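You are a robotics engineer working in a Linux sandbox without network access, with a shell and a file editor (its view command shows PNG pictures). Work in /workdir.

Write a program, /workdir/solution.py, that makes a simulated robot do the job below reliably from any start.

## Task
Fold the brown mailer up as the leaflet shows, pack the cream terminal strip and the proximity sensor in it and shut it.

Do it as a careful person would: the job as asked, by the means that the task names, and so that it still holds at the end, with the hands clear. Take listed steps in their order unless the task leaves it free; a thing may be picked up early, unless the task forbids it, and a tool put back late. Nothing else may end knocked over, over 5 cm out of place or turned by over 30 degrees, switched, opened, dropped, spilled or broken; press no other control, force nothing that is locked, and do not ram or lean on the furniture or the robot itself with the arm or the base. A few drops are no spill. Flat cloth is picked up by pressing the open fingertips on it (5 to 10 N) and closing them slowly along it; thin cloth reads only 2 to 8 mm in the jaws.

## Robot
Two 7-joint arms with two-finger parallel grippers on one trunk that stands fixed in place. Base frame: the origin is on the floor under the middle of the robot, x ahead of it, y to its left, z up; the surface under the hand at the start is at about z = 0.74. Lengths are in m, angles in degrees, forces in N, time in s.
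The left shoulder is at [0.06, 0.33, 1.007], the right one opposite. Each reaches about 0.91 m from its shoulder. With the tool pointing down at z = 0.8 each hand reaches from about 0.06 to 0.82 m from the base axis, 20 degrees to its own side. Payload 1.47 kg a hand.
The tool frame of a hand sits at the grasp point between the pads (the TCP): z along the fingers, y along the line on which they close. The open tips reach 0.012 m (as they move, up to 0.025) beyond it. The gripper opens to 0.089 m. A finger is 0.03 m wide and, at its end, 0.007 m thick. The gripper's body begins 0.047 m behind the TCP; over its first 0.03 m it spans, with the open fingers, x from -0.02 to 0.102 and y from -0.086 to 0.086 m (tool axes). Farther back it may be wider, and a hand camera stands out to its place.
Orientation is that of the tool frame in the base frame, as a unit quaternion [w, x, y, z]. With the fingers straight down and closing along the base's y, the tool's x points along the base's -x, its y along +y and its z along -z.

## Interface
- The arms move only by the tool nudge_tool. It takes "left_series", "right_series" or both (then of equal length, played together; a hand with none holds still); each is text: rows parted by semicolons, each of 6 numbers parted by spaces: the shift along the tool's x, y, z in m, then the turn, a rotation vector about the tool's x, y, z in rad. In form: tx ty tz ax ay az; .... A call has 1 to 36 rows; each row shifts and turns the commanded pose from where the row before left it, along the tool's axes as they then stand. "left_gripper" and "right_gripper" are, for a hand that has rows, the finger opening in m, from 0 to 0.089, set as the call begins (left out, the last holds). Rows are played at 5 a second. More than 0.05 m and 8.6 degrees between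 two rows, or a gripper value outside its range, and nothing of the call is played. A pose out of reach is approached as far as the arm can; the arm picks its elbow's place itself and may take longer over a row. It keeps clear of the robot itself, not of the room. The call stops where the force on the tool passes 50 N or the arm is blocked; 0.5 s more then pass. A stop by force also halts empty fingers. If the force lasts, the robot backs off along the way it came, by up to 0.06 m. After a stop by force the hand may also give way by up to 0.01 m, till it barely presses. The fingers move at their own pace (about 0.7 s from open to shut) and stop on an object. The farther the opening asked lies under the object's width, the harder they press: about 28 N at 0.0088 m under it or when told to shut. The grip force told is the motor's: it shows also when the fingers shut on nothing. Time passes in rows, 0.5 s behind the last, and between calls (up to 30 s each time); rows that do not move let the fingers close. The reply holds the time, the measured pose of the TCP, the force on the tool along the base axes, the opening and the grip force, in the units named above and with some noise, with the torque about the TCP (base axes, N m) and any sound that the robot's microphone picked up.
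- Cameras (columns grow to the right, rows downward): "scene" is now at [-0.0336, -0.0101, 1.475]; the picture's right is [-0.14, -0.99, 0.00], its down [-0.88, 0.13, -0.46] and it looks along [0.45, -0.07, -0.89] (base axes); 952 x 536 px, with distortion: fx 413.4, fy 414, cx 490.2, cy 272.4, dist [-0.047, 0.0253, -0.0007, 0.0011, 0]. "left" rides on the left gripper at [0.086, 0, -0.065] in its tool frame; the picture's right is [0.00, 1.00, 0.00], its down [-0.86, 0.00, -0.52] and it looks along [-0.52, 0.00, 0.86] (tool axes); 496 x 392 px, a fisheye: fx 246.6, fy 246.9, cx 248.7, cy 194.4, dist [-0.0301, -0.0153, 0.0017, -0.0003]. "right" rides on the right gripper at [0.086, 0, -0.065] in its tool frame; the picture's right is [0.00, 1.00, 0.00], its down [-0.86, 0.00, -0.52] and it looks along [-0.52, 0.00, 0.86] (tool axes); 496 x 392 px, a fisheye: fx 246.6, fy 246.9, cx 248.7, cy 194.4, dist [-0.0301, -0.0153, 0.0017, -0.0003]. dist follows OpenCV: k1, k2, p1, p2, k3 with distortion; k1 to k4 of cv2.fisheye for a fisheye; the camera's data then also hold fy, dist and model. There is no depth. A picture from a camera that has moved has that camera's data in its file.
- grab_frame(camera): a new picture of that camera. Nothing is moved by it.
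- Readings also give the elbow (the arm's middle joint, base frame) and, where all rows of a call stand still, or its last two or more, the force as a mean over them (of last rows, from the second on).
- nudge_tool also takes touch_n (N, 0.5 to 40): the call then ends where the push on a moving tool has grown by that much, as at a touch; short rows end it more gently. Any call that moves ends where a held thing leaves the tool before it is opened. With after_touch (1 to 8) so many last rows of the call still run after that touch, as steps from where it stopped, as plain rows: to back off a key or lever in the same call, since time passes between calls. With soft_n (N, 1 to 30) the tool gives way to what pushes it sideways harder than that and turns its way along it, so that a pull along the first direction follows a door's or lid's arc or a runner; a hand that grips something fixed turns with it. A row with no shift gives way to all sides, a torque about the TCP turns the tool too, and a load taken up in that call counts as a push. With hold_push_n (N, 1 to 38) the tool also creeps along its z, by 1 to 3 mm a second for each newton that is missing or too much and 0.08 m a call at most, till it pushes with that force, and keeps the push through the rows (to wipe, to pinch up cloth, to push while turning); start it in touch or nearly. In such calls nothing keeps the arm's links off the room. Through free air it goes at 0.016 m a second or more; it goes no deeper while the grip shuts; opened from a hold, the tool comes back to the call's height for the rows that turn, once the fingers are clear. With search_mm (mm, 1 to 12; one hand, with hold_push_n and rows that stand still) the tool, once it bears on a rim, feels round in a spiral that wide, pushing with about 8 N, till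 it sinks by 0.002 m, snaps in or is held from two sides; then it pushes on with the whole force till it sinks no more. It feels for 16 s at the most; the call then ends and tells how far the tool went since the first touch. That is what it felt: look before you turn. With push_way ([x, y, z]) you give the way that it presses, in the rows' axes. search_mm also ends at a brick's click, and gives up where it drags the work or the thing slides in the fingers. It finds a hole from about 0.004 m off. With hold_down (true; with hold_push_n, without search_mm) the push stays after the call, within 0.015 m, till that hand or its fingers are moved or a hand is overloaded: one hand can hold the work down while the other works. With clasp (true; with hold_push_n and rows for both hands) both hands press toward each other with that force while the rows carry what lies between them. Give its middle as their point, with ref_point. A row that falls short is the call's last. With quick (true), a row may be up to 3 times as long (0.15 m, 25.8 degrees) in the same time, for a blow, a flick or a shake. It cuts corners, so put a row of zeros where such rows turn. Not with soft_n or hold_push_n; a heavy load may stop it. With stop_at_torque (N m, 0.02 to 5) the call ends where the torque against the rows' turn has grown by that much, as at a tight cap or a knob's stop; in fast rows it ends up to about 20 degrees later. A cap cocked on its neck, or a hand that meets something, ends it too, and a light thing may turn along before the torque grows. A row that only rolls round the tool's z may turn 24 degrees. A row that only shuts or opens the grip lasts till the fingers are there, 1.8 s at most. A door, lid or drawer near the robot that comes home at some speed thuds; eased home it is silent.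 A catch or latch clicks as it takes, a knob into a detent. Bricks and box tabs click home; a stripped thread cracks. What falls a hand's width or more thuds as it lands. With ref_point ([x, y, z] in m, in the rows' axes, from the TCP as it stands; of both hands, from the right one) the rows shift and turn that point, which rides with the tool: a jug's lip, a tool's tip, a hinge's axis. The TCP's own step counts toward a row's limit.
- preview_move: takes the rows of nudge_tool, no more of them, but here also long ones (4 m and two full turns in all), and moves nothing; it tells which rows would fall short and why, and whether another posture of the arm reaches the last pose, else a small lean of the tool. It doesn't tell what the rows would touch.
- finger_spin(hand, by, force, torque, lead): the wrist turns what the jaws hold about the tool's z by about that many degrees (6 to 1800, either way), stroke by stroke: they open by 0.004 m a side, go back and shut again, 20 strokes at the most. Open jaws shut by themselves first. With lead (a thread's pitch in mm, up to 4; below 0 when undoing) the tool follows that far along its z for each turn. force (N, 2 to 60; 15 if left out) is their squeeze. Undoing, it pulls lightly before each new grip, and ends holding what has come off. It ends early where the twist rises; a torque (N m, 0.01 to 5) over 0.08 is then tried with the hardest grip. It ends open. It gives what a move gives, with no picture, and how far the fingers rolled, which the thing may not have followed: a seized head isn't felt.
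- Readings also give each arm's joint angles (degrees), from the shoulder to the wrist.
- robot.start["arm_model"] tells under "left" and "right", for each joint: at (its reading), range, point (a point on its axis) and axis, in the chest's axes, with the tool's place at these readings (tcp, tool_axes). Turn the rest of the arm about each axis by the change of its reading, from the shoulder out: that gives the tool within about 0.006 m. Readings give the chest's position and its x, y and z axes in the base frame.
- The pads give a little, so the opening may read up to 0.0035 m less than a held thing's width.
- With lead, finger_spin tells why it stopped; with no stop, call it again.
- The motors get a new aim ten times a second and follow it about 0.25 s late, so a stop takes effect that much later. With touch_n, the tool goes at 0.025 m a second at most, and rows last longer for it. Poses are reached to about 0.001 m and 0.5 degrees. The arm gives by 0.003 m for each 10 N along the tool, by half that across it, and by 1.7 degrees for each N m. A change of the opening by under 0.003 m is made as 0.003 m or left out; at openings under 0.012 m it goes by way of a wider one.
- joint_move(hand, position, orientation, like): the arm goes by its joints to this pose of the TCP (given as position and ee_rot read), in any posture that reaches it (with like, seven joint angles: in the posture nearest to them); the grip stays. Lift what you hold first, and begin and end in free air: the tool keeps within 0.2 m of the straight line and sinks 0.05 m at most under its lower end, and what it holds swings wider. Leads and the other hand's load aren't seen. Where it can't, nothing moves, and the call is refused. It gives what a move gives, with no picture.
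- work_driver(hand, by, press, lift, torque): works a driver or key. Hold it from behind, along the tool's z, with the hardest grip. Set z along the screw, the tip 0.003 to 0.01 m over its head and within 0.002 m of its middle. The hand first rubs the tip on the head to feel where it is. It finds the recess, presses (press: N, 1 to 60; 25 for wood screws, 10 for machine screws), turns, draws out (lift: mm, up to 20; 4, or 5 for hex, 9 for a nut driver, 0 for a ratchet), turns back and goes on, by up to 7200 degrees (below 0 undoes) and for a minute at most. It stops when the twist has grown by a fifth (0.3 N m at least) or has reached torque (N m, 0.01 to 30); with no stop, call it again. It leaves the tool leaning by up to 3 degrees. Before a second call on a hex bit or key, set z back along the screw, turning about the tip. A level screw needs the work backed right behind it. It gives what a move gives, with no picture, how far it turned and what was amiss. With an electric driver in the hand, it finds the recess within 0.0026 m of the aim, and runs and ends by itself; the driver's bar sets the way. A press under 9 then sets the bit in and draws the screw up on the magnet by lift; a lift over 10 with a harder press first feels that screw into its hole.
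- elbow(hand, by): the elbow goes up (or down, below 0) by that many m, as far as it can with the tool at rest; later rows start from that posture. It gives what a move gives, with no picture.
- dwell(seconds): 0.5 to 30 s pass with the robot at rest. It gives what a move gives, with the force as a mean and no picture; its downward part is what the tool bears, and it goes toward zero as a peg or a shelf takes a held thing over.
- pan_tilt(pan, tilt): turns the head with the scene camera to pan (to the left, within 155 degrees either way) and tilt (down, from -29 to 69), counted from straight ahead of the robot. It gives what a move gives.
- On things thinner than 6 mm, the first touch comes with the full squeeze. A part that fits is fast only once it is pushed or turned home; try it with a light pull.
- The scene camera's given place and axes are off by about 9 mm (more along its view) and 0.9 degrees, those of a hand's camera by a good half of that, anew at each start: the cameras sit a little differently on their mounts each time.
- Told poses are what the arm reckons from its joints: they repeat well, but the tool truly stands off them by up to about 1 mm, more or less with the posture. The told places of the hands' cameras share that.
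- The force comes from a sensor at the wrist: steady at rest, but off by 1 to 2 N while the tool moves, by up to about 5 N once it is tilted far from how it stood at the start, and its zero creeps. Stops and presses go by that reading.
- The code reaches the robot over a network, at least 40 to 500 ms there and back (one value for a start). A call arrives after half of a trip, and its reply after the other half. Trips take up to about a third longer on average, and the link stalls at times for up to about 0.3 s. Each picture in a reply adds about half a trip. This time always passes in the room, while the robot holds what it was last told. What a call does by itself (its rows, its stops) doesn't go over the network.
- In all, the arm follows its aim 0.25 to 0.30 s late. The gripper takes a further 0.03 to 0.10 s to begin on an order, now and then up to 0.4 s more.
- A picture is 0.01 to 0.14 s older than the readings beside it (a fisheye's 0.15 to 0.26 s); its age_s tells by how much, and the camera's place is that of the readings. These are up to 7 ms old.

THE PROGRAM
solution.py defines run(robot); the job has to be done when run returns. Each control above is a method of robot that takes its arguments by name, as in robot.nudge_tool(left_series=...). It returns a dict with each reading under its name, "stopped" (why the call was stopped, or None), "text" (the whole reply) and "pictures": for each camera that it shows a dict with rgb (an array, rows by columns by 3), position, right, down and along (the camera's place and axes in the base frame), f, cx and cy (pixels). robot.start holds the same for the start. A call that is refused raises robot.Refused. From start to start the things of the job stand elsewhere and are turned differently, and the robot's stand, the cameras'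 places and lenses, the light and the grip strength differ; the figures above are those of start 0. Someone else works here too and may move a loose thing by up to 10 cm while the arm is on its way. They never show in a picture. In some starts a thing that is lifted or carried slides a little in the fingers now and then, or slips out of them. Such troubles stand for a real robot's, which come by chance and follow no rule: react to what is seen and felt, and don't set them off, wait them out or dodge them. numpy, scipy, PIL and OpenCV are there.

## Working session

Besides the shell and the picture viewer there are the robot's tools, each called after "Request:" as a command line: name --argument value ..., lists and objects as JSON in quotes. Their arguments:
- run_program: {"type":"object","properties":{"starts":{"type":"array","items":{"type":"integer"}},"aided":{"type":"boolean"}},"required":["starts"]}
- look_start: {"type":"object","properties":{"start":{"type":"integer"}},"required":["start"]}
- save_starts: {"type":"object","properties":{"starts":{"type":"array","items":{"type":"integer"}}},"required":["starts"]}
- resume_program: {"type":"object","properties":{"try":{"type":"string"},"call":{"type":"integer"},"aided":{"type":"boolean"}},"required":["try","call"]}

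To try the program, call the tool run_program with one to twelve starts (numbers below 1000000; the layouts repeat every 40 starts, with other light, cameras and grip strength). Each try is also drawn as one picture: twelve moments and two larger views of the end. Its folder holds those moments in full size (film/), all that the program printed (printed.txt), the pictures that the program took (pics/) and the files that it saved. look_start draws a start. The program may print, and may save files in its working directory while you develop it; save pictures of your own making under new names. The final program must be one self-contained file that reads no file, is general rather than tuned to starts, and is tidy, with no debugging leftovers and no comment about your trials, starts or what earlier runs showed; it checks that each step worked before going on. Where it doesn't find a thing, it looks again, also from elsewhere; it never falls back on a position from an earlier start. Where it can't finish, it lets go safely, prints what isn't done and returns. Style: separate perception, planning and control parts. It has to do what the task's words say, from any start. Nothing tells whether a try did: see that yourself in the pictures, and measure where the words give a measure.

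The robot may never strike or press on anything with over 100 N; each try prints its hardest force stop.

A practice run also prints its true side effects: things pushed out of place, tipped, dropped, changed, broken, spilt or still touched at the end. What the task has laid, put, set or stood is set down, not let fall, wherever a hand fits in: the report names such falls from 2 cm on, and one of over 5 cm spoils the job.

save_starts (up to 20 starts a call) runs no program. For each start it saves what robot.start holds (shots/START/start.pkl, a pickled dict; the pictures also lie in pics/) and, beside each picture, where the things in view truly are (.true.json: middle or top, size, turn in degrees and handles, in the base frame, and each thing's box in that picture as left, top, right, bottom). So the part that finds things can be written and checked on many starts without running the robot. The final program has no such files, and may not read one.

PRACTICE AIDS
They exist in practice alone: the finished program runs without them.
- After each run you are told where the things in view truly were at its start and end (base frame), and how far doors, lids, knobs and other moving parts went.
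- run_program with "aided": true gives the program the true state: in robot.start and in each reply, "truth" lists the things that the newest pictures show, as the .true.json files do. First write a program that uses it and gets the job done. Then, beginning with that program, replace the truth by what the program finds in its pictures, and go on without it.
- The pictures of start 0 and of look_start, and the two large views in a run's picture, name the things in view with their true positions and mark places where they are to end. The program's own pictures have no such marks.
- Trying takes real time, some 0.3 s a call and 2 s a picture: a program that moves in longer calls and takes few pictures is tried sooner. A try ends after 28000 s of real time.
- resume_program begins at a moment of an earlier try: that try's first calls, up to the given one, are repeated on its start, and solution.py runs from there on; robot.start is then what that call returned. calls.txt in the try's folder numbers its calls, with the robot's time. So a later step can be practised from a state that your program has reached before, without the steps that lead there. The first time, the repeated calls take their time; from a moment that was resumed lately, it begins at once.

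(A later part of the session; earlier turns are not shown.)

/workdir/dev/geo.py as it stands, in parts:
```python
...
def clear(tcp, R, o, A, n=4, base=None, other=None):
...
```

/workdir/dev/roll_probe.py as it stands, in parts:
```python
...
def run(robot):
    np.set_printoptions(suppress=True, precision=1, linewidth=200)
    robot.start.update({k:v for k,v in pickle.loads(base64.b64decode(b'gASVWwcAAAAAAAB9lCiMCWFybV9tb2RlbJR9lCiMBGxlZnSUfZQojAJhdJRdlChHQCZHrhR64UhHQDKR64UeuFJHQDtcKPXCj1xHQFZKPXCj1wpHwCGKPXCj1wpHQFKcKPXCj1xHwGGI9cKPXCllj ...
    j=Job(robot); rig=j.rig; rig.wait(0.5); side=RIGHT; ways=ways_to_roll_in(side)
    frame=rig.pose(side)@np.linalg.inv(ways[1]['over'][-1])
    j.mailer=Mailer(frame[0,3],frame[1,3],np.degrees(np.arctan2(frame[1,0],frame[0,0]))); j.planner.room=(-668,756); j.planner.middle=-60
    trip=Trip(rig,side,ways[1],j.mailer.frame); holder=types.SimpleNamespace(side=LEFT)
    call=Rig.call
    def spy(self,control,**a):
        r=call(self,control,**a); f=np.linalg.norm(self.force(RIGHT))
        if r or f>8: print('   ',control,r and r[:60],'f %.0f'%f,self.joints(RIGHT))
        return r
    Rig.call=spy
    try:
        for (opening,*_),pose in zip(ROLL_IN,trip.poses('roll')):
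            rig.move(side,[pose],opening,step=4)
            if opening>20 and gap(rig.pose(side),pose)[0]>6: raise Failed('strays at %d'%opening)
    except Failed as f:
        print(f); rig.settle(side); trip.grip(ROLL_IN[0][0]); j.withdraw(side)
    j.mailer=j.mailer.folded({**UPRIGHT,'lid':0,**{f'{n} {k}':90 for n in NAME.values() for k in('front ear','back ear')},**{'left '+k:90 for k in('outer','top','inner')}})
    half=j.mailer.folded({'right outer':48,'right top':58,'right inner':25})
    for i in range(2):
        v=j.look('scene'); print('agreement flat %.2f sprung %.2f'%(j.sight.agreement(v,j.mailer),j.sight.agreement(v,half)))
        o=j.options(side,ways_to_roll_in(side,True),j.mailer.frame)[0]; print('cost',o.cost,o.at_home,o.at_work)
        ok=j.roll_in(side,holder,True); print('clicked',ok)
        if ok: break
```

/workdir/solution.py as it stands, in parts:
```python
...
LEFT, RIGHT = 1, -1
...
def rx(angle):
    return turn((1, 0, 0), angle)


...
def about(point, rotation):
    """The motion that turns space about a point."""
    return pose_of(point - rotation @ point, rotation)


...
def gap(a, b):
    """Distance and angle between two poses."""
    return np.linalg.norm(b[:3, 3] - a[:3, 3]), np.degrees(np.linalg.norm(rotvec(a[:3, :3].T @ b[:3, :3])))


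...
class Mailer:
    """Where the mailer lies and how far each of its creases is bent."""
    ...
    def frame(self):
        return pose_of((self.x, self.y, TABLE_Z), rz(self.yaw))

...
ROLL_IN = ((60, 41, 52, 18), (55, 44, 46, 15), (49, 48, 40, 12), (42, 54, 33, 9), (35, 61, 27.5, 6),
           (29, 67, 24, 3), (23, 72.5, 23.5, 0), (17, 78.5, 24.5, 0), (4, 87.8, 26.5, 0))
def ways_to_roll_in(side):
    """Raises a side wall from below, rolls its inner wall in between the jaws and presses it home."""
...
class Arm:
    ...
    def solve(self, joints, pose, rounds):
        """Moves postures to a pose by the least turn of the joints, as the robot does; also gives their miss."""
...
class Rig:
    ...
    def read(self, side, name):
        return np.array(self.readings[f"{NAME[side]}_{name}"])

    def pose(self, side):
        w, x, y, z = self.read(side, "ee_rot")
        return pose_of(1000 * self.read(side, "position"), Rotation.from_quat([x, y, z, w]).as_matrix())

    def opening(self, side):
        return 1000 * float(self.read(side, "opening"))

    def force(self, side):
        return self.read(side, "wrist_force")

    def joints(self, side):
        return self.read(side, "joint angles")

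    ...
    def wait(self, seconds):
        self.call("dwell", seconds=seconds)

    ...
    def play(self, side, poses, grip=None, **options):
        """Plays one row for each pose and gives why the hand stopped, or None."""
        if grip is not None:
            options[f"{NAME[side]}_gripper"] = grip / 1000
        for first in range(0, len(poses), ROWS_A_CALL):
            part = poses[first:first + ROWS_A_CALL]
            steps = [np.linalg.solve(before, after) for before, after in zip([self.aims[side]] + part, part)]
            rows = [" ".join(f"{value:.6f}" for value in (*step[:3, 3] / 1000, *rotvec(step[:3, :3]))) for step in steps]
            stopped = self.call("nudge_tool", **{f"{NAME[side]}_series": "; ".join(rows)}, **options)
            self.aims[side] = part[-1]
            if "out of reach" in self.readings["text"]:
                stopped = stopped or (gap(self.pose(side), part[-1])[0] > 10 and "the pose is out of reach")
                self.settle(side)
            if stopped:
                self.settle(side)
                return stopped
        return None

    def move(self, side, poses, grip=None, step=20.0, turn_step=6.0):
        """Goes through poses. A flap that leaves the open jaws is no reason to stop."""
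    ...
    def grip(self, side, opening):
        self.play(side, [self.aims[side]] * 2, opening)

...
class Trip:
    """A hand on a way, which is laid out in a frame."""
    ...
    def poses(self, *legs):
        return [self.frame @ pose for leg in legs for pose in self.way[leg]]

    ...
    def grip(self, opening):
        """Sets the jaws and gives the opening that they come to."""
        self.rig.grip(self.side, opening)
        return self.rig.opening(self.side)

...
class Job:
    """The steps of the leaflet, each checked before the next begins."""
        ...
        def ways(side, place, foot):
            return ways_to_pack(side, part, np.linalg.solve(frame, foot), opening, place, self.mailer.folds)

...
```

View /tmp/v.png

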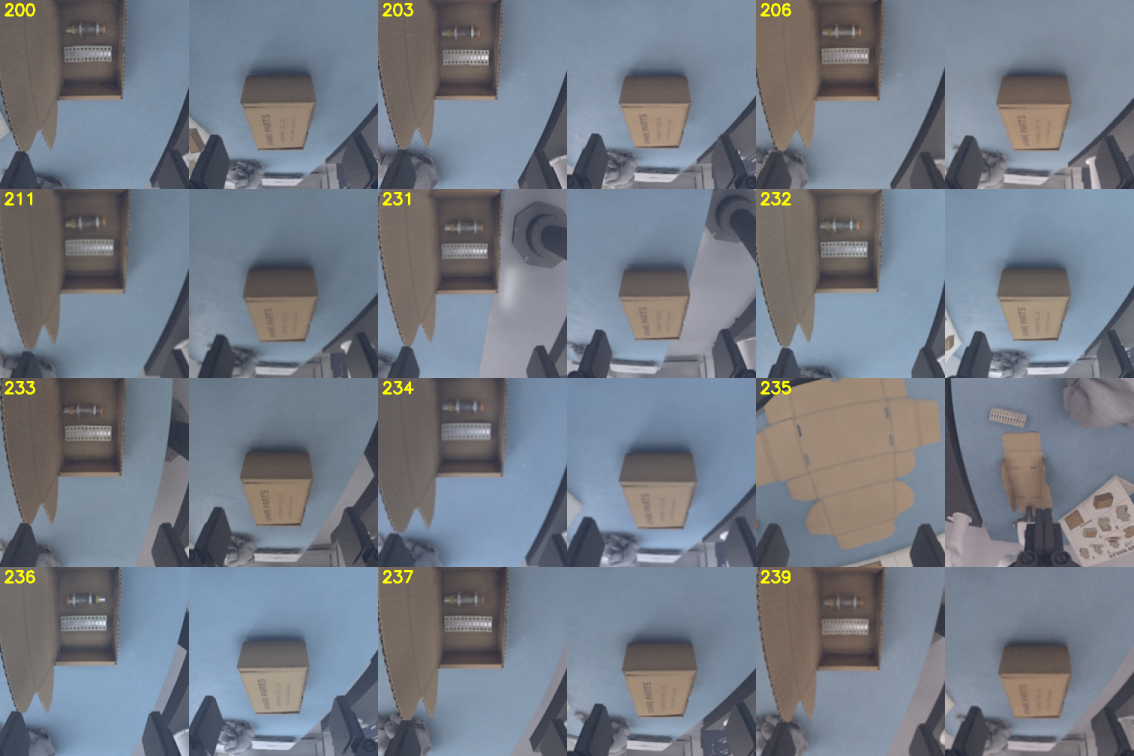

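```bash
cd /workdir; python3 - <<'E'
s=open('dev/roll_probe.py').read()
head=s[:s.index('    j=Job(robot)')]
open('dev/probe_head.py','w').write(head)
open('dev/roll_probe2.py','w').write(head+'''    j=Job(robot); rig=j.rig; rig.wait(0.5); side=LEFT; ways=ways_to_roll_in(side)
    fr=[rig.pose(side)@np.linalg.inv(w['over'][-1]) for w in ways]; k=int(np.argmax([f[2,2]+f[0,0] for f in fr])); frame=fr[k]
    j.mailer=Mailer(frame[0,3],frame[1,3],np.degrees(np.arctan2(frame[1,0],frame[0,0]))); print(k,j.mailer,frame[2,3],rig.joints(side),rig.joints(-side))
    trip=Trip(rig,side,ways[k],j.mailer.frame)
    for (opening,*_),pose in zip(ROLL_IN,trip.poses('roll')):
        rig.move(side,[pose],opening,step=4)
        print(opening,'%.1f'%rig.opening(side),np.array(gap(rig.pose(side),pose)),np.linalg.solve(frame,rig.pose(side))[:3,3]-np.linalg.solve(frame,pose)[:3,3],rig.force(side),rig.joints(side),rig.clicks,rig.readings['time_s'])
    for i in range(2):
        print(trip.grip(18),trip.grip(0),rig.readings['time_s'],rig.joints(side),np.array(gap(rig.pose(side),pose)),rig.clicks)
    print(rig.readings['text'][:900])
''')
E
cat src/[a-z]_*.py dev/roll_probe2.py > solution.py
```

```text
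(no output)
```

Request:
resume_program --try "065_start235" --call 249

```text
start 235: the program ran to its end; ended at 699 s after 14 calls; force stops 0; side effects: spares box front is still touched; spares box left inner is still touched; picture: runs/066_start235/film.png
truly, at the start (base frame, m): brown mailer middle [0.315, -0.008, 0.741], turned -104.0 degrees; cream terminal strip middle [0.346, 0.333, 0.748], turned -9.0 degrees; brown mailer inside top [0.319, -0.009, 0.743], turned -104.0 degrees; proximity sensor middle [0.384, -0.321, 0.752], turned -86.0 degrees; brown mailer right lid wing middle [0.458, -0.153, 0.741], turned to 0.0 degrees (shut 90.0, open 0.0); brown mailer left lid wing middle [0.51, 0.051, 0.741], turned to 0.0 degrees (shut 90.0, open 0.0); brown mailer right back ear middle [0.37, -0.14, 0.741], turned to 0.0 degrees (shut 90.0, open 0.0); brown mailer left back ear middle [0.427, 0.082, 0.741], turned to 0.0 degrees (shut 90.0, open 0.0); brown mailer left inner wall middle [0.363, 0.18, 0.741], turned to 0.0 degrees (shut 90.0, open 0.0); brown mailer lid middle [0.484, -0.051, 0.741], turned to -0.0 degrees (shut 90.0, open 0.0); brown mailer left wall top middle [0.354, 0.147, 0.741], turned to 0.0 degrees (shut 90.0, open 0.0); grey t-shirt middle [0.557, 0.467, 0.784], its own corners (two of the hem, then the upper outer ends) [[0.566, 0.373, 0.744], [0.538, 0.478, 0.742], [0.686, 0.387, 0.752], [0.497, 0.398, 0.741]], the middle of its top edge [0.589, 0.578, 0.744], 12% lying open; brown mailer tuck flap middle [0.564, -0.071, 0.741], turned to -0.0 degrees (shut 90.0, open 0.0); brown mailer right inner wall middle [0.267, -0.196, 0.741], turned to 0.0 degrees (shut 90.0, open 0.0); brown mailer right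 wall top middle [0.275, -0.163, 0.741], turned to 0.0 degrees (shut 90.0, open 0.0); yellow cloth middle [0.516, -0.479, 0.757], its own corners [[0.617, -0.454, 0.748], [0.596, -0.534, 0.741], [0.464, -0.515, 0.741], [0.467, -0.379, 0.741]], 29% lying open
truly, at the end (base frame, m): brown mailer middle [0.411, 0.062, 0.742], turned -77.0 degrees; cream terminal strip middle [0.346, 0.333, 0.748], turned -9.0 degrees; brown mailer inside top [0.415, 0.063, 0.743], turned -77.0 degrees; proximity sensor middle [0.384, -0.321, 0.752], turned -86.0 degrees; brown mailer left inner wall middle [0.386, 0.168, 0.799], turned to 64.8 degrees (shut 90.0, open 0.0); brown mailer left front ear middle [0.359, 0.144, 0.772], turned to 87.1 degrees (shut 90.0, open 0.0); brown mailer front wall middle [0.356, 0.049, 0.773], turned to 89.7 degrees (shut 90.0, open 0.0); brown mailer left outer wall middle [0.384, 0.176, 0.763], turned to 42.2 degrees (shut 90.0, open 0.0); brown mailer left back ear middle [0.421, 0.16, 0.772], turned to 84.1 degrees (shut 90.0, open 0.0); brown mailer left wall top middle [0.379, 0.198, 0.787], turned to 57.1 degrees (shut 90.0, open 0.0); brown mailer right inner wall middle [0.431, -0.022, 0.775], turned to 95.4 degrees (shut 90.0, open 0.0); brown mailer right wall top middle [0.431, -0.026, 0.806], turned to 83.9 degrees (shut 90.0, open 0.0); brown mailer right outer wall middle [0.432, -0.029, 0.774], turned to 89.6 degrees (shut 90.0, open 0.0); brown mailer left lid wing middle [0.444, 0.178, 0.86], turned to 0.2 degrees (shut 90.0, open 0.0); brown mailer right back ear middle [0.463, -0.018, 0.773], turned to 89.5 degrees (shut 90.0, open 0.0); brown mailer back wall middle [0.467, 0.075, 0.773], turned to 88.5 degrees (shut 90.0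, open 0.0)
truly, parts that move: brown mailer right lid wing turns from 90 (shut) to 0 (open) degrees: 0 at the start, 0 to 0.2 on the way, 0.2 at the end; brown mailer left lid wing turns from 90 (shut) to 0 (open) degrees: 0 at the start, 0 to 0.2 on the way, 0.2 at the end; brown mailer right back ear turns from 90 (shut) to 0 (open) degrees: 0 at the start, -5.4 to 134.3 on the way, 89.5 at the end; brown mailer left back ear turns from 90 (shut) to 0 (open) degrees: 0 at the start, -5.4 to 138 on the way, 84.1 at the end; brown mailer left inner wall turns from 90 (shut) to 0 (open) degrees: 0 at the start, 0 to 99.6 on the way, 64.8 at the end; brown mailer lid turns from 90 (shut) to 0 (open) degrees: -0 at the start, -0.1 to 5.9 on the way, 1 at the end; brown mailer left wall top turns from 90 (shut) to 0 (open) degrees: 0 at the start, 0 to 99.6 on the way, 57.1 at the end; brown mailer tuck flap turns from 90 (shut) to 0 (open) degrees: -0 at the start, -0.5 to 2.3 on the way, 1.4 at the end
0 Mailer(x=np.float64(412.33720667682763), y=np.float64(60.7642935565308), yaw=np.float64(12.994306019697026), folds={}) 743.1391303532105 [102.6 -59.7 -87.3 155.4 -87.5  44.2 -82.2] [ 34.5  11.7  10.8 138.3  37.2  23.8  88.9]
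60 65.3 [0.8 0.3] [0.7 0.1 0.2] [1.1 1.8 4.1] [106.7 -58.3 -91.1 154.  -89.7  44.2 -80.2] 0 665.8
55 57.0 [1.9 0.3] [-0.2 -1.5  1.1] [1.  0.2 5.5] [109.1 -56.7 -90.3 153.1 -88.1  46.4 -79.3] 0 667.2
49 52.8 [3.5 0.6] [ 0.2 -2.6  2.3] [ 1.5 -3.3  7.4] [111.5 -56.2 -89.9 152.  -86.3  49.2 -79.3] 0 668.2
42 49.3 [6.5 0.5] [-0.1 -4.7  4.5] [ 2.5 -6.4 10. ] [114.1 -54.7 -89.6 150.6 -83.8  51.6 -79.4] 0 669.3
35 49.6 [8.4 0.7] [-0.1 -6.4  5.5] [ 2.2 -8.9 13.1] [116.5 -53.3 -89.8 149.5 -82.   53.6 -79.4] 0 670.4
29 50.9 [8.5 0.6] [-0.2 -6.7  5.2] [ 1.5 -9.6  9.5] [119.2 -51.9 -90.1 148.1 -79.9  56.1 -79.4] 0 671.3
23 51.2 [7.5 0.7] [-0.4 -6.2  4.2] [  3.  -10.2   8. ] [121.5 -50.6 -90.2 146.9 -77.9  58.4 -79.4] 0 672.2
17 50.9 [5.5 0.5] [-0.2 -4.5  3.1] [ 1.9 -6.6  7. ] [120.4 -50.5 -89.8 147.5 -78.   58.4 -79.9] 0 673.1
4 35.5 [1.9 0.4] [-0.4 -1.7  0.6] [ 1.2 -1.7  5.4] [119.2 -50.6 -89.5 148.1 -78.   58.4 -80.5] 0 674.6
30.099999999999998 30.099999999999998 687.0 [119.3 -50.5 -89.5 148.  -77.7  58.6 -80.6] [1.9 0.2] 0
30.099999999999998 30.099999999999998 698.8 [119.3 -50.5 -89.5 148.  -77.7  58.6 -80.6] [2.  0.1] 0
time_s: 698.8
left_position: [0.3837, 0.1445, 0.7918]
left_ee_rot: [0.087, -0.112, 0.99, 0.009]
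left_wrist_force: [1.5, 0.6, 0.2]
left_mean force: [1.64, 0.73, 0.35]
left_wrist_torque: [0.01, 0.08, 0.01]
left_opening: 0.0301
left_finger_force: 7.6
left_joint angles: [119.3, -50.5, -89.5, 148.0, -77.7, 58.6, -80.6]
left_elbow: [0.2158, 0.5011, 1.1942]
right_position: [0.3635, 0.014, 0.7942]
right_ee_rot: [-0.108, 0.771, -0.613, -0.132]
right_wrist_force: [-0.9, -0.2, 0.1]
right_mean force: [-0.97, -0.27, 0.14]
right_wrist_torque: [-0.03, 0.01, 0.12]
right_opening: 0.0032
right_finger_force: 18.0
right_joint angles: [34.5, 11.8, 11.0, 138.2, 37.3, 23.9, 88.5]
right_elbow: [0.1449, -0.259, 1.2831]
left joints allow a turn about the tool's z of: [90.0, -290.0]
chest position: [0.0001, -0.0, 1.0068]
chest axes: [[1.0, 0.0, 0.0], [0.0, 1.0, 0.0], [0.0, 0.0, 1.0]]
head pan, tilt: [0.1, 58.0]
```

```bash
cd /workdir; python3 - <<'E'
head=open('dev/probe_head.py').read()
open('dev/roll_probe3.py','w').write(head+'''    j=Job(robot); rig=j.rig; rig.wait(0.5); side=LEFT; ways=ways_to_roll_in(side)
    fr=[rig.pose(side)@np.linalg.inv(w['under'][-1]) for w in ways]; k=int(np.argmax([f[2,2]+f[0,0] for f in fr])); frame=fr[k]
    j.mailer=Mailer(frame[0,3],frame[1,3],np.degrees(np.arctan2(frame[1,0],frame[0,0]))); print(k,j.mailer,frame[2,3])
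    trip=Trip(rig,side,ways[k],j.mailer.frame)
    def show(name,pose,first=[1]):
        seen={}
        for cam in ('scene','left','right'):
            r=robot.grab_frame(camera=cam)
            for t in r.get('truth') or []:
                if first and 'left outer' in str(t): print(t); first.clear()
                seen[t.get('name')]=t
        a=[[v for kk,v in seen.get('brown mailer left '+n,{}).items() if 'turn' in kk or 'angle' in kk] for n in ('outer wall','wall top','inner wall')]
        print(name,a,'%.1f'%rig.opening(side),np.linalg.solve(frame,rig.pose(side))[:3,3]-np.linalg.solve(frame,pose)[:3,3],rig.force(side),rig.joints(side)[[0,3,5]])
    show('start',trip.poses('under')[-1])
    for pose in trip.poses('raise'): rig.move(side,[pose],step=8); show('raise',pose)
    rig.move(side, trip.poses("over")[:1], ROLL_IN[0][0]); show('open',trip.poses("over")[0])
    for pose in trip.poses('over')[1:]: rig.move(side,[pose],step=6); show('over',pose)
''')
E
cat src/[a-z]_*.py dev/roll_probe3.py > solution.py
```

```text
(no output)
```

Request:
resume_program --try "065_start235" --call 245 --aided true

```text
start 235: the program ran to its end; ended at 661 s after 32 calls; force stops 0; side effects: spares box front is still touched; spares box left inner is still touched; picture: runs/067_start235/film.png
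truly, at the start (base frame, m): brown mailer middle [0.315, -0.008, 0.741], turned -104.0 degrees; cream terminal strip middle [0.346, 0.333, 0.748], turned -9.0 degrees; brown mailer inside top [0.319, -0.009, 0.743], turned -104.0 degrees; proximity sensor middle [0.384, -0.321, 0.752], turned -86.0 degrees; brown mailer right lid wing middle [0.458, -0.153, 0.741], turned to 0.0 degrees (shut 90.0, open 0.0); brown mailer left lid wing middle [0.51, 0.051, 0.741], turned to 0.0 degrees (shut 90.0, open 0.0); brown mailer right back ear middle [0.37, -0.14, 0.741], turned to 0.0 degrees (shut 90.0, open 0.0); brown mailer left back ear middle [0.427, 0.082, 0.741], turned to 0.0 degrees (shut 90.0, open 0.0); brown mailer left inner wall middle [0.363, 0.18, 0.741], turned to 0.0 degrees (shut 90.0, open 0.0); brown mailer lid middle [0.484, -0.051, 0.741], turned to -0.0 degrees (shut 90.0, open 0.0); brown mailer left wall top middle [0.354, 0.147, 0.741], turned to 0.0 degrees (shut 90.0, open 0.0); grey t-shirt middle [0.557, 0.467, 0.784], its own corners (two of the hem, then the upper outer ends) [[0.566, 0.373, 0.744], [0.538, 0.478, 0.742], [0.686, 0.387, 0.752], [0.497, 0.398, 0.741]], the middle of its top edge [0.589, 0.578, 0.744], 12% lying open; brown mailer tuck flap middle [0.564, -0.071, 0.741], turned to -0.0 degrees (shut 90.0, open 0.0); brown mailer right inner wall middle [0.267, -0.196, 0.741], turned to 0.0 degrees (shut 90.0, open 0.0); brown mailer right wall top middle [0.275, -0.163, 0.741], turned to 0.0 degrees (shut 90.0, open 0.0); yellow cloth middle [0.516, -0.479, 0.757], its own corners [[0.617, -0.454, 0.748], [0.596, -0.534, 0.741], [0.464, -0.515, 0.741], [0.467, -0.379, 0.741]], 29% lying open
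truly, at the end (base frame, m): brown mailer middle [0.412, 0.06, 0.742], turned -77.0 degrees; cream terminal strip middle [0.346, 0.333, 0.748], turned -9.0 degrees; brown mailer inside top [0.416, 0.061, 0.743], turned -77.0 degrees; proximity sensor middle [0.384, -0.321, 0.752], turned -86.0 degrees; brown mailer left inner wall middle [0.393, 0.143, 0.804], turned to 50.4 degrees (shut 90.0, open 0.0); brown mailer front wall middle [0.356, 0.048, 0.773], turned to 89.7 degrees (shut 90.0, open 0.0); brown mailer left wall top middle [0.386, 0.175, 0.802], turned to 64.8 degrees (shut 90.0, open 0.0); brown mailer left front ear middle [0.361, 0.142, 0.772], turned to 89.1 degrees (shut 90.0, open 0.0); brown mailer left outer wall middle [0.389, 0.164, 0.77], turned to 65.6 degrees (shut 90.0, open 0.0); brown mailer left back ear middle [0.425, 0.151, 0.772], turned to 101.5 degrees (shut 90.0, open 0.0); brown mailer right inner wall middle [0.431, -0.024, 0.775], turned to 95.4 degrees (shut 90.0, open 0.0); brown mailer right wall top middle [0.431, -0.027, 0.805], turned to 83.9 degrees (shut 90.0, open 0.0); brown mailer right outer wall middle [0.432, -0.031, 0.774], turned to 89.6 degrees (shut 90.0, open 0.0); brown mailer left lid wing middle [0.447, 0.176, 0.86], turned to 0.2 degrees (shut 90.0, open 0.0); brown mailer lid middle [0.47, 0.074, 0.86], turned to 1.0 degrees (shut 90.0, open 0.0); brown mailer back wall middle [0.468, 0.073, 0.773], turned to 88.1 degrees (shut 90.0, open 0.0)
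truly, parts that move: brown mailer right lid wing turns from 90 (shut) to 0 (open) degrees: 0 at the start, 0 to 0.2 on the way, 0.2 at the end; brown mailer left lid wing turns from 90 (shut) to 0 (open) degrees: 0 at the start, 0 to 0.2 on the way, 0.2 at the end; brown mailer right back ear turns from 90 (shut) to 0 (open) degrees: 0 at the start, -5.4 to 134.3 on the way, 89.5 at the end; brown mailer left back ear turns from 90 (shut) to 0 (open) degrees: 0 at the start, -5.4 to 138 on the way, 101.5 at the end; brown mailer left inner wall turns from 90 (shut) to 0 (open) degrees: 0 at the start, 0 to 99.6 on the way, 50.4 at the end; brown mailer lid turns from 90 (shut) to 0 (open) degrees: -0 at the start, -0.1 to 5.9 on the way, 1 at the end; brown mailer left wall top turns from 90 (shut) to 0 (open) degrees: 0 at the start, 0 to 99.6 on the way, 64.8 at the end; brown mailer tuck flap turns from 90 (shut) to 0 (open) degrees: -0 at the start, -0.5 to 2.3 on the way, 1.4 at the end
0 Mailer(x=np.float64(411.2242747128852), y=np.float64(61.11462464093884), yaw=np.float64(13.012384169500685), folds={}) 740.8579627652284
{'name': 'brown mailer left outer wall', 'centre': [0.386, 0.172, 0.766], 'moves': 'turns', 'axis': [0.97, 0.22, 0.0], 'pivot': [0.39, 0.153, 0.742], 'now': 51.6, 'shut_open': [90.0, 0.0]}
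start [[], [], []] 0.0 [ 0.3 -0.   1. ] [ 0.8  0.  -0.8] [ 46.8 167.4  34.9]
raise [[], [], []] 0.0 [ 0.1 -0.5  0.3] [ 0.9 -0.1 -0.6] [ 49.2 169.3  33.6]
raise [[], [], []] 0.0 [0.6 0.  0.6] [ 0.9  0.  -0.8] [ 59.2 169.7  29.7]
open [[], [], []] 60.2 [ 0.1 -0.1  0.2] [ 1.1  0.  -0.8] [ 56.3 169.1  29.5]
over [[], [], []] 60.2 [0.6 0.  0.6] [ 1.   0.1 -0.8] [ 71.4 166.7  29.7]
over [[], [], []] 60.2 [ 0.1 -0.3  0.8] [ 0.9  0.  -0.9] [ 83.9 162.9  34.6]
over [[], [], []] 61.4 [1.  0.4 3.5] [0.2 4.7 5.2] [ 94.1 158.8  40.7]
over [[], [], []] 63.4 [ 0.6 -0.1  2.8] [0.4 1.8 3.9] [102.5 155.7  44.5]
```

```bash
cd /workdir; cp dev/final_v3.py solution.py; sed -n 160,240p runs/065_start235/calls.txt | sed 's/nudge_tool/n/; s/ s / /' | cut -c1-100 | tr '\n' ';'; echo; echo; sed -n 160,240p runs/065_start211/calls.txt | sed 's/nudge_tool/n/; s/ s / /' | cut -c1-100 | tr '\n' ';'
```

```text
160 463.9 n;161 466.0 n;162 468.5 n;163 471.4 n;164 472.5 n;165 477.4 n;166 490.1 dwell;167 491.6 n;168 493.0 n;169 493.9 n;170 495.0 n;171 496.1 n;172 497.0 n;173 498.4 n;174 499.3 n;175 500.7 n;176 501.8 n;177 503.1 n;178 504.7 n;179 505.8 n;180 506.9 n;181 508.2 n;182 509.6 n;183 510.8 n;184 512.1 n;185 513.6 n;186 515.1 n;187 517.6 n;188 518.9 n;189 521.4 n;190 522.9 n;191 524.5 n;192 526.8 n;193 533.1 joint_move;194 534.6 n;195 538.3 n;196 538.5 grab_frame;197 541.3 n;198 542.8 n;199 543.7 n;200 543.9 grab_frame;201 550.1 joint_move;202 551.6 n;203 554.1 n;204 556.9 n;205 559.0 n;206 561.5 n;207 564.4 n;208 565.5 n;209 570.4 n;210 583.1 dwell;211 584.6 n;212 586.0 n;213 587.4 n;214 588.9 n;215 589.8 n;216 590.9 n;217 592.0 n;218 592.9 n;219 594.4 n;220 595.8 n;221 597.2 n;222 599.7 n;223 601.0 n;224 602.6 n;225 604.4 n;226 606.0 n;227 607.8 n;228 609.5 n;229 611.2 n;230 612.4 n;231 613.6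 n;232 615.0 n;233 616.3 n;234 617.6 n;235 619.1 n;236 620.6 n;237 623.4 n;238 624.7 n;239 627.6 n;240 629.8 joint_move;

160 464.3 n;161 466.8 n;162 468.9 n;163 471.3 n;164 474.2 n;165 475.3 n;166 480.1 n;167 492.8 dwell;168 494.3 n;169 495.1 n;170 496.5 n;171 497.6 n;172 498.7 n;173 500.1 n;174 501.0 n;175 502.4 n;176 504.1 n;177 506.2 n;178 507.5 n;179 508.7 n;180 510.2 n;181 511.9 n;182 514.5 n;183 515.8 n;184 518.2 n;185 519.7 n;186 521.2 n;187 523.4 n;188 526.4 joint_move;189 528.9 joint_move;190 530.4 n;191 533.3 n;192 533.4 grab_frame;193 535.4 n;194 536.9 n;195 537.8 n;196 537.9 grab_frame;197 543.9 joint_move;198 545.4 n;199 547.9 n;200 550.6 n;201 552.6 n;202 555.1 n;203 558.0 n;204 559.0 n;205 563.9 n;206 576.5 dwell;207 578.0 n;208 579.4 n;209 580.3 n;210 582.0 n;211 582.8 n;212 584.0 n;213 584.9 n;214 586.4 n;215 587.2 n;216 588.1 n;217 589.5 n;218 590.8 n;219 592.1 n;220 593.3 n;221 594.8 n;222 596.1 n;223 598.6 n;224 599.9 n;225 602.7 n;226 604.1 n;227 605.8 n;228 608.3 n;229 608.4 grab_frame;230 608.8 grab_frame;231 609.1 grab_frame;232 609.5 grab_frame;233 613.9 joint_move;234 615.4 n;235 618.1 n;236 619.2 dwell;237 619.3 grab_frame;238 620.6 n;239 625.9 n;240 627.4 n;
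```

```bash
cd /workdir; python3 - <<'E'
head=open('dev/probe_head.py').read()
open('dev/roll_probe3.py','w').write(head+'''    j=Job(robot); rig=j.rig; rig.wait(0.5); side=LEFT; ways=ways_to_roll_in(side)
    fr=[rig.pose(side)@np.linalg.inv(w['over'][-1]) for w in ways]; k=int(np.argmax([f[2,2]+f[0,0] for f in fr])); frame=fr[k]
    j.mailer=Mailer(frame[0,3],frame[1,3],np.degrees(np.arctan2(frame[1,0],frame[0,0]))); print(k,frame[:3,3],'%.1f'%j.mailer.yaw)
    trip=Trip(rig,side,ways[k],j.mailer.frame)
    def show(name,pose):
        seen={}
        for cam in ('scene','left','right'):
            for t in robot.grab_frame(camera=cam).get('truth') or []: seen[t.get('name')]=t
        a=[seen.get('brown mailer '+n,{}).get('now') for n in ('left outer wall','left wall top','left inner wall','left front ear','left back ear','front wall','back wall')]
        print(name,a,'%.1f'%rig.opening(side),np.linalg.solve(trip.frame,rig.pose(side))[:3,3]-np.linalg.solve(trip.frame,pose)[:3,3],rig.force(side),rig.joints(side)[[0,3,5]],rig.clicks,seen.get('brown mailer',{}).get('centre'))
    show('start',trip.poses('over')[-1])
    for (opening,*_),pose in zip(ROLL_IN,trip.poses('roll')):
        rig.move(side,[pose],opening,step=4); show(opening,pose)
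    for i in range(2):
        trip.grip(18); trip.grip(0); show('sq',pose)
''')
E
cat src/[a-z]_*.py dev/roll_probe3.py > solution.py
```

```text
(no output)
```

Request:
resume_program --try "065_start235" --call 210 --aided true

```text
start 235: the program ran to its end; ended at 614 s after 52 calls; force stops 0; side effects: spares box front is still touched; spares box left side is still touched; spares box left inner is still touched; picture: runs/068_start235/film.png
truly, at the start (base frame, m): brown mailer middle [0.315, -0.008, 0.741], turned -104.0 degrees; cream terminal strip middle [0.346, 0.333, 0.748], turned -9.0 degrees; brown mailer inside top [0.319, -0.009, 0.743], turned -104.0 degrees; proximity sensor middle [0.384, -0.321, 0.752], turned -86.0 degrees; brown mailer right lid wing middle [0.458, -0.153, 0.741], turned to 0.0 degrees (shut 90.0, open 0.0); brown mailer left lid wing middle [0.51, 0.051, 0.741], turned to 0.0 degrees (shut 90.0, open 0.0); brown mailer right back ear middle [0.37, -0.14, 0.741], turned to 0.0 degrees (shut 90.0, open 0.0); brown mailer left back ear middle [0.427, 0.082, 0.741], turned to 0.0 degrees (shut 90.0, open 0.0); brown mailer left inner wall middle [0.363, 0.18, 0.741], turned to 0.0 degrees (shut 90.0, open 0.0); brown mailer lid middle [0.484, -0.051, 0.741], turned to -0.0 degrees (shut 90.0, open 0.0); brown mailer left wall top middle [0.354, 0.147, 0.741], turned to 0.0 degrees (shut 90.0, open 0.0); grey t-shirt middle [0.557, 0.467, 0.784], its own corners (two of the hem, then the upper outer ends) [[0.566, 0.373, 0.744], [0.538, 0.478, 0.742], [0.686, 0.387, 0.752], [0.497, 0.398, 0.741]], the middle of its top edge [0.589, 0.578, 0.744], 12% lying open; brown mailer tuck flap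 middle [0.564, -0.071, 0.741], turned to -0.0 degrees (shut 90.0, open 0.0); brown mailer right inner wall middle [0.267, -0.196, 0.741], turned to 0.0 degrees (shut 90.0, open 0.0); brown mailer right wall top middle [0.275, -0.163, 0.741], turned to 0.0 degrees (shut 90.0, open 0.0); yellow cloth middle [0.516, -0.479, 0.757], its own corners [[0.617, -0.454, 0.748], [0.596, -0.534, 0.741], [0.464, -0.515, 0.741], [0.467, -0.379, 0.741]], 29% lying open
truly, at the end (base frame, m): brown mailer middle [0.411, 0.062, 0.742], turned -77.0 degrees; cream terminal strip middle [0.346, 0.333, 0.748], turned -9.0 degrees; brown mailer inside top [0.415, 0.063, 0.743], turned -77.0 degrees; proximity sensor middle [0.384, -0.321, 0.752], turned -86.0 degrees; brown mailer left inner wall middle [0.393, 0.144, 0.777], turned to 104.9 degrees (shut 90.0, open 0.0); brown mailer left wall top middle [0.392, 0.15, 0.806], turned to 70.3 degrees (shut 90.0, open 0.0); brown mailer left outer wall middle [0.391, 0.153, 0.774], turned to 89.6 degrees (shut 90.0, open 0.0); brown mailer left front ear middle [0.361, 0.143, 0.772], turned to 89.5 degrees (shut 90.0, open 0.0); brown mailer front wall middle [0.356, 0.049, 0.773], turned to 89.6 degrees (shut 90.0, open 0.0); brown mailer left back ear middle [0.423, 0.157, 0.773], turned to 89.5 degrees (shut 90.0, open 0.0); brown mailer right inner wall middle [0.43, -0.023, 0.774], turned to 95.4 degrees (shut 90.0, open 0.0); brown mailer right wall top middle [0.431, -0.026, 0.805], turned to 83.9 degrees (shut 90.0, open 0.0); brown mailer right outer wall middle [0.432, -0.029, 0.773], turned to 89.6 degrees (shut 90.0, open 0.0); brown mailer left lid wing middle [0.446, 0.177, 0.86], turned to 0.2 degrees (shut 90.0, open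 0.0); brown mailer right back ear middle [0.463, -0.019, 0.773], turned to 89.5 degrees (shut 90.0, open 0.0); brown mailer back wall middle [0.468, 0.074, 0.774], turned to 88.0 degrees (shut 90.0, open 0.0)
truly, parts that move: brown mailer right lid wing turns from 90 (shut) to 0 (open) degrees: 0 at the start, 0 to 0.2 on the way, 0.2 at the end; brown mailer left lid wing turns from 90 (shut) to 0 (open) degrees: 0 at the start, 0 to 0.2 on the way, 0.2 at the end; brown mailer right back ear turns from 90 (shut) to 0 (open) degrees: 0 at the start, -5.4 to 134.3 on the way, 89.5 at the end; brown mailer left back ear turns from 90 (shut) to 0 (open) degrees: 0 at the start, -5.4 to 138 on the way, 89.5 at the end; brown mailer left inner wall turns from 90 (shut) to 0 (open) degrees: 0 at the start, 0 to 104.9 on the way, 104.9 at the end; brown mailer lid turns from 90 (shut) to 0 (open) degrees: -0 at the start, -0.1 to 5.9 on the way, 1.1 at the end; brown mailer left wall top turns from 90 (shut) to 0 (open) degrees: 0 at the start, 0 to 99.2 on the way, 70.3 at the end; brown mailer tuck flap turns from 90 (shut) to 0 (open) degrees: -0 at the start, -0.5 to 2.3 on the way, 1.3 at the end
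0 [413.4  61.  741. ] 13.1
start [90.4, 79.8, 10.1, 90.0, 90.0, 89.5, 87.9] 60.2 [-0.1  0.5  0.5] [0.3 0.8 0.9] [102.7 155.5  45. ] 0 [0.412, 0.062, 0.742]
60 [90.1, 98.1, 9.3, 89.7, 89.7, 89.5, 87.9] 60.2 [ 0.5 -0.1 -0.7] [-0.5 -0.1  1. ] [106.9 154.   45.6] 0 [0.412, 0.062, 0.742]
55 [89.9, 99.1, 16.7, 89.6, 89.5, 89.5, 87.9] 53.8 [ 0.3  0.1 -0.1] [ 0.3 -1.   1.6] [109.2 152.9  48. ] 0 [0.411, 0.062, 0.742]
49 [90.1, 99.2, 24.7, 89.6, 89.6, 89.5, 87.9] 48.6 [ 0.6  0.3 -0.6] [ 0.7 -0.1  2.2] [111.5 151.8  50.1] 0 [0.412, 0.062, 0.742]
42 [90.0, 98.9, 35.8, 89.6, 89.6, 89.5, 87.9] 42.9 [-0.1  0.6 -0.1] [ 0.9  0.5 -0.3] [113.7 150.9  52.1] 0 [0.411, 0.062, 0.742]
35 [90.0, 98.7, 46.4, None, None, 89.6, 87.9] 35.2 [0.3 0.4 0.7] [0.5 0.  0.4] [116.1 149.7  54.4] 0 [0.411, 0.062, 0.742]
29 [90.1, 99.1, 57.9, None, None, 89.6, 88.0] 26.2 [0.3 0.5 1.4] [0.2 1.6 2.8] [118.2 148.7  56.5] 0 [0.411, 0.061, 0.742]
23 [90.1, 98.8, 60.7, None, None, 89.6, 88.0] 25.0 [-0.1 -0.2  0.7] [1.  1.2 3.4] [120.9 147.2  59.1] 0 [0.411, 0.062, 0.742]
17 [89.1, 95.8, 66.1, None, None, 89.6, 88.0] 23.0 [-0.1 -0.9  0.5] [ 1.5 -0.5  0.5] [119.9 147.7  58.8] 0 [0.411, 0.063, 0.742]
4 [89.0, 88.3, 76.5, None, None, 89.6, 88.0] 22.1 [ 0.2 -1.6  0.4] [ 1.5 -4.2  0.2] [119.  148.   58.8] 0 [0.411, 0.064, 0.743]
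sq [89.0, 80.5, 87.8, 89.5, None, 89.6, 88.0] 18.9 [-0.2 -1.2  0.3] [ 1.4 -2.4  0.1] [119.  148.   58.8] 0 [0.411, 0.063, 0.742]
sq [89.6, 70.6, 104.2, 89.5, 89.5, 89.6, 88.0] 14.7 [ 0.1 -0.1  0.5] [ 0.  -0.6  1.8] [118.6 148.1  58.7] 0 [0.411, 0.062, 0.742]
```

```bash
cd /workdir; python3 - <<'E'
import glob,collections
out=[]
for d in sorted(glob.glob('runs/05[78]_*')+glob.glob('runs/06[45]_*')):
    c=[l.split() for l in open(d+'/calls.txt')]
    t=[float(x[1]) for x in c]; n=[x[3] for x in c]
    ks=[]
    for i in range(1,len(c)):
        if n[i]=='dwell' and t[i]-t[i-1]>11:
            j=i+1
            while j<len(c) and n[j]=='nudge_tool': j+=1
            if j-i-1>=19 and 120<i<300: ks.append((j-i-1-18)/2)
    out.append(d.split('start')[1]+':'+','.join('%g'%k for k in ks))
print(' '.join(out))
E
python3 - <<'E'
head=open('/workdir/dev/probe_head.py').read()
open('/workdir/dev/sq_head.py','w').write(head+'''    j=Job(robot); rig=j.rig; rig.wait(0.5); side=LEFT; ways=ways_to_roll_in(side)
    fr=[rig.pose(side)@np.linalg.inv(w['roll'][-1]) for w in ways]; k=int(np.argmax([f[2,2]+f[0,0] for f in fr])); frame=fr[k]
    trip=Trip(rig,side,ways[k],frame); base=rig.pose(side)
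    def show(name):
        seen={}
        for cam in ('left',):
            for t in robot.grab_frame(camera=cam).get('truth') or []: seen[t.get('name')]=t
        a=[seen.get('brown mailer '+n,{}).get('now') for n in ('left outer wall','left wall top','left inner wall')]
        print(name,a,'%.1f'%rig.opening(side),'grip',rig.read(side,'finger_force'),np.linalg.solve(trip.frame,rig.pose(side))[:3,3],rig.force(side),rig.clicks,seen.get('brown mailer',{}).get('centre'))
    show('start')
''')
open('/workdir/dev/sq1.py','w').write(open('/workdir/dev/sq_head.py').read()+'''    for i in range(6):
        trip.grip(18); show('open'); trip.grip(0); show('sq')
''')
E
cat src/[a-z]_*.py dev/sq1.py > solution.py
```

```text
120:1,1.5 123:4.5,1.5 126:1,1 129:3.5,1 132:4.5,1.5 135:1.5,2 137:2,1 141:1.5,1 144:4,1.5 147:3,2 151:4,1 158:1,1 161:2,1 162:1.5,2 164:1.5,2.5 165:1.5 167:3.5,1 168:2,3 170:1,2.5 171:1.5,1 173:1,1 176:4,1 189:3,3 191:3,1 205:1.5,1 214:1,1 216:2,1 218:1.5,1.5 219:4.5,1 220:1,1 222:1,1.5 223:1,1.5 225:2.5,1 226:1,1.5 228:4.5,1.5 230:1,1.5 200:1.5,1 203:1,1 206:1.5,1 211:1,2 231:1,1 232:1,1 233:1,1.5 234:1,1 235:4,5.5,5.5,8.5 236:3.5,1 237:1,2 239:1.5,1.5
```

Request:
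resume_program --try "065_start235" --call 219 --aided true

```text
start 235: the program ran to its end; ended at 614 s after 26 calls; force stops 0; side effects: spares box front is still touched; spares box left side is still touched; spares box left inner is still touched; picture: runs/069_start235/film.png
truly, at the start (base frame, m): brown mailer middle [0.315, -0.008, 0.741], turned -104.0 degrees; cream terminal strip middle [0.346, 0.333, 0.748], turned -9.0 degrees; brown mailer inside top [0.319, -0.009, 0.743], turned -104.0 degrees; proximity sensor middle [0.384, -0.321, 0.752], turned -86.0 degrees; brown mailer right lid wing middle [0.458, -0.153, 0.741], turned to 0.0 degrees (shut 90.0, open 0.0); brown mailer left lid wing middle [0.51, 0.051, 0.741], turned to 0.0 degrees (shut 90.0, open 0.0); brown mailer right back ear middle [0.37, -0.14, 0.741], turned to 0.0 degrees (shut 90.0, open 0.0); brown mailer left back ear middle [0.427, 0.082, 0.741], turned to 0.0 degrees (shut 90.0, open 0.0); brown mailer left inner wall middle [0.363, 0.18, 0.741], turned to 0.0 degrees (shut 90.0, open 0.0); brown mailer lid middle [0.484, -0.051, 0.741], turned to -0.0 degrees (shut 90.0, open 0.0); brown mailer left wall top middle [0.354, 0.147, 0.741], turned to 0.0 degrees (shut 90.0, open 0.0); grey t-shirt middle [0.557, 0.467, 0.784], its own corners (two of the hem, then the upper outer ends) [[0.566, 0.373, 0.744], [0.538, 0.478, 0.742], [0.686, 0.387, 0.752], [0.497, 0.398, 0.741]], the middle of its top edge [0.589, 0.578, 0.744], 12% lying open; brown mailer tuck flap middle [0.564, -0.071, 0.741], turned to -0.0 degrees (shut 90.0, open 0.0); brown mailer right inner wall middle [0.267, -0.196, 0.741], turned to 0.0 degrees (shut 90.0,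 open 0.0); brown mailer right wall top middle [0.275, -0.163, 0.741], turned to 0.0 degrees (shut 90.0, open 0.0); yellow cloth middle [0.516, -0.479, 0.757], its own corners [[0.617, -0.454, 0.748], [0.596, -0.534, 0.741], [0.464, -0.515, 0.741], [0.467, -0.379, 0.741]], 29% lying open
truly, at the end (base frame, m): brown mailer middle [0.412, 0.06, 0.742], turned -77.0 degrees; cream terminal strip middle [0.346, 0.333, 0.748], turned -9.0 degrees; brown mailer inside top [0.416, 0.061, 0.743], turned -77.0 degrees; proximity sensor middle [0.384, -0.321, 0.752], turned -86.0 degrees; brown mailer left inner wall middle [0.394, 0.139, 0.776], turned to 90.0 degrees (shut 90.0, open 0.0); brown mailer left outer wall middle [0.391, 0.151, 0.773], turned to 90.0 degrees (shut 90.0, open 0.0); brown mailer left wall top middle [0.392, 0.148, 0.805], turned to 78.2 degrees (shut 90.0, open 0.0); brown mailer left front ear middle [0.361, 0.141, 0.772], turned to 89.6 degrees (shut 90.0, open 0.0); brown mailer front wall middle [0.356, 0.048, 0.773], turned to 89.7 degrees (shut 90.0, open 0.0); brown mailer right inner wall middle [0.43, -0.024, 0.774], turned to 95.4 degrees (shut 90.0, open 0.0); brown mailer right wall top middle [0.431, -0.028, 0.805], turned to 83.9 degrees (shut 90.0, open 0.0); brown mailer right outer wall middle [0.432, -0.031, 0.773], turned to 89.6 degrees (shut 90.0, open 0.0); brown mailer left lid wing middle [0.447, 0.176, 0.86], turned to 0.2 degrees (shut 90.0, open 0.0); brown mailer right back ear middle [0.463, -0.02, 0.773], turned to 89.5 degrees (shut 90.0, open 0.0); brown mailer back wall middle [0.468, 0.073, 0.773], turned to 88.0 degrees (shut 90.0, open 0.0); brown mailer lid middle [0.47, 0.073, 0.859], turned to 1.1 degrees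 (shut 90.0, open 0.0)
truly, parts that move: brown mailer right lid wing turns from 90 (shut) to 0 (open) degrees: 0 at the start, 0 to 0 on the way, 0 at the end; brown mailer left lid wing turns from 90 (shut) to 0 (open) degrees: 0 at the start, 0 to 0.2 on the way, 0.2 at the end; brown mailer right back ear turns from 90 (shut) to 0 (open) degrees: 0 at the start, 0 to 89.5 on the way, 89.5 at the end; brown mailer left back ear turns from 90 (shut) to 0 (open) degrees: 0 at the start, 0 to 90 on the way, 89.6 at the end; brown mailer left inner wall turns from 90 (shut) to 0 (open) degrees: 0 at the start, 0 to 90 on the way, 90 at the end; brown mailer lid turns from 90 (shut) to 0 (open) degrees: -0 at the start, -0 to 1.1 on the way, 1.1 at the end; brown mailer left wall top turns from 90 (shut) to 0 (open) degrees: 0 at the start, 0 to 99.6 on the way, 78.2 at the end; brown mailer tuck flap turns from 90 (shut) to 0 (open) degrees: -0 at the start, -0 to -0 on the way, -0 at the end
start [89.9, 98.8, 60.8] 25.3 grip 4.5 [-9.3 89.8 50.9] [ 0.6 -1.3 -0.1] 0 [0.411, 0.062, 0.742]
open [89.1, 95.2, 66.8] 23.0 grip 12.8 [-8.7 90.5 51.3] [0.3 1.6 0.6] 0 [0.412, 0.062, 0.742]
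sq [89.1, 93.7, 68.9] 22.7 grip 19.9 [-8.7 90.7 51.5] [0.3 2.3 0.8] 0 [0.412, 0.062, 0.742]
open [89.1, 93.3, 69.3] 22.7 grip 12.8 [-8.7 90.8 51.6] [0.5 2.1 0.3] 0 [0.412, 0.062, 0.742]
sq [89.1, 91.5, 71.8] 22.4 grip 19.6 [-8.6 90.9 51.1] [0.4 2.  1.1] 0 [0.412, 0.061, 0.742]
open [89.0, 91.2, 72.4] 22.1 grip 10.5 [-8.6 91.  51.3] [0.1 2.1 0.9] 0 [0.412, 0.062, 0.742]
sq [89.1, 89.3, 75.0] 21.8 grip 19.3 [-8.5 91.1 51.4] [0.1 2.6 0.9] 0 [0.412, 0.061, 0.742]
open [89.2, 88.4, 76.0] 21.8 grip 9.0 [-8.7 91.  51. ] [0.4 2.4 0.8] 0 [0.412, 0.061, 0.742]
sq [89.4, 86.0, 79.2] 20.8 grip 19.0 [-8.5 91.1 51.3] [0.1 2.7 1.2] 0 [0.412, 0.061, 0.742]
open [89.6, 85.1, 80.2] 20.8 grip 7.5 [-8.7 90.9 50.9] [0.6 3.  0.5] 0 [0.411, 0.061, 0.742]
sq [89.5, 82.6, 84.0] 19.8 grip 18.4 [-8.5 91.5 51.2] [0.3 3.2 1. ] 0 [0.412, 0.061, 0.742]
open [89.6, 82.0, 84.7] 19.8 grip 3.5 [-8.9 91.  51. ] [0.5 3.2 0.3] 0 [0.412, 0.061, 0.742]
sq [90.0, 78.2, 90.0] 18.9 grip 17.5 [-8.8 91.1 50.9] [0.5 4.  0.7] 0 [0.412, 0.06, 0.742]
```

```bash
cd /workdir; python3 - <<'E'
open('/workdir/dev/sq2.py','w').write(open('/workdir/dev/sq_head.py').read()+'''    for i in range(6):
        trip.grip(rig.opening(side)+3); show('open'); o=trip.grip(0); show('sq')
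        if o<9.8 or rig.clicks: break
''')
open('/workdir/dev/sq3.py','w').write(open('/workdir/dev/sq_head.py').read()+'''    def rocked(a): return frame@about(np.array([0,side*96.0,26]),rx(-side*a))@np.linalg.inv(frame)@base
    trip.grip(0); show('sq')
    for i in range(4):
        rig.move(side,[rocked(8)],turn_step=2); show('rock')
        if rig.opening(side)<9.8 or rig.clicks: break
        trip.grip(rig.opening(side)+3); rig.move(side,[base],turn_step=4); show('back'); o=trip.grip(0); show('sq')
        if o<9.8 or rig.clicks: break
''')
E
cat src/[a-z]_*.py dev/sq2.py > solution.py
```

```text
(no output)
```

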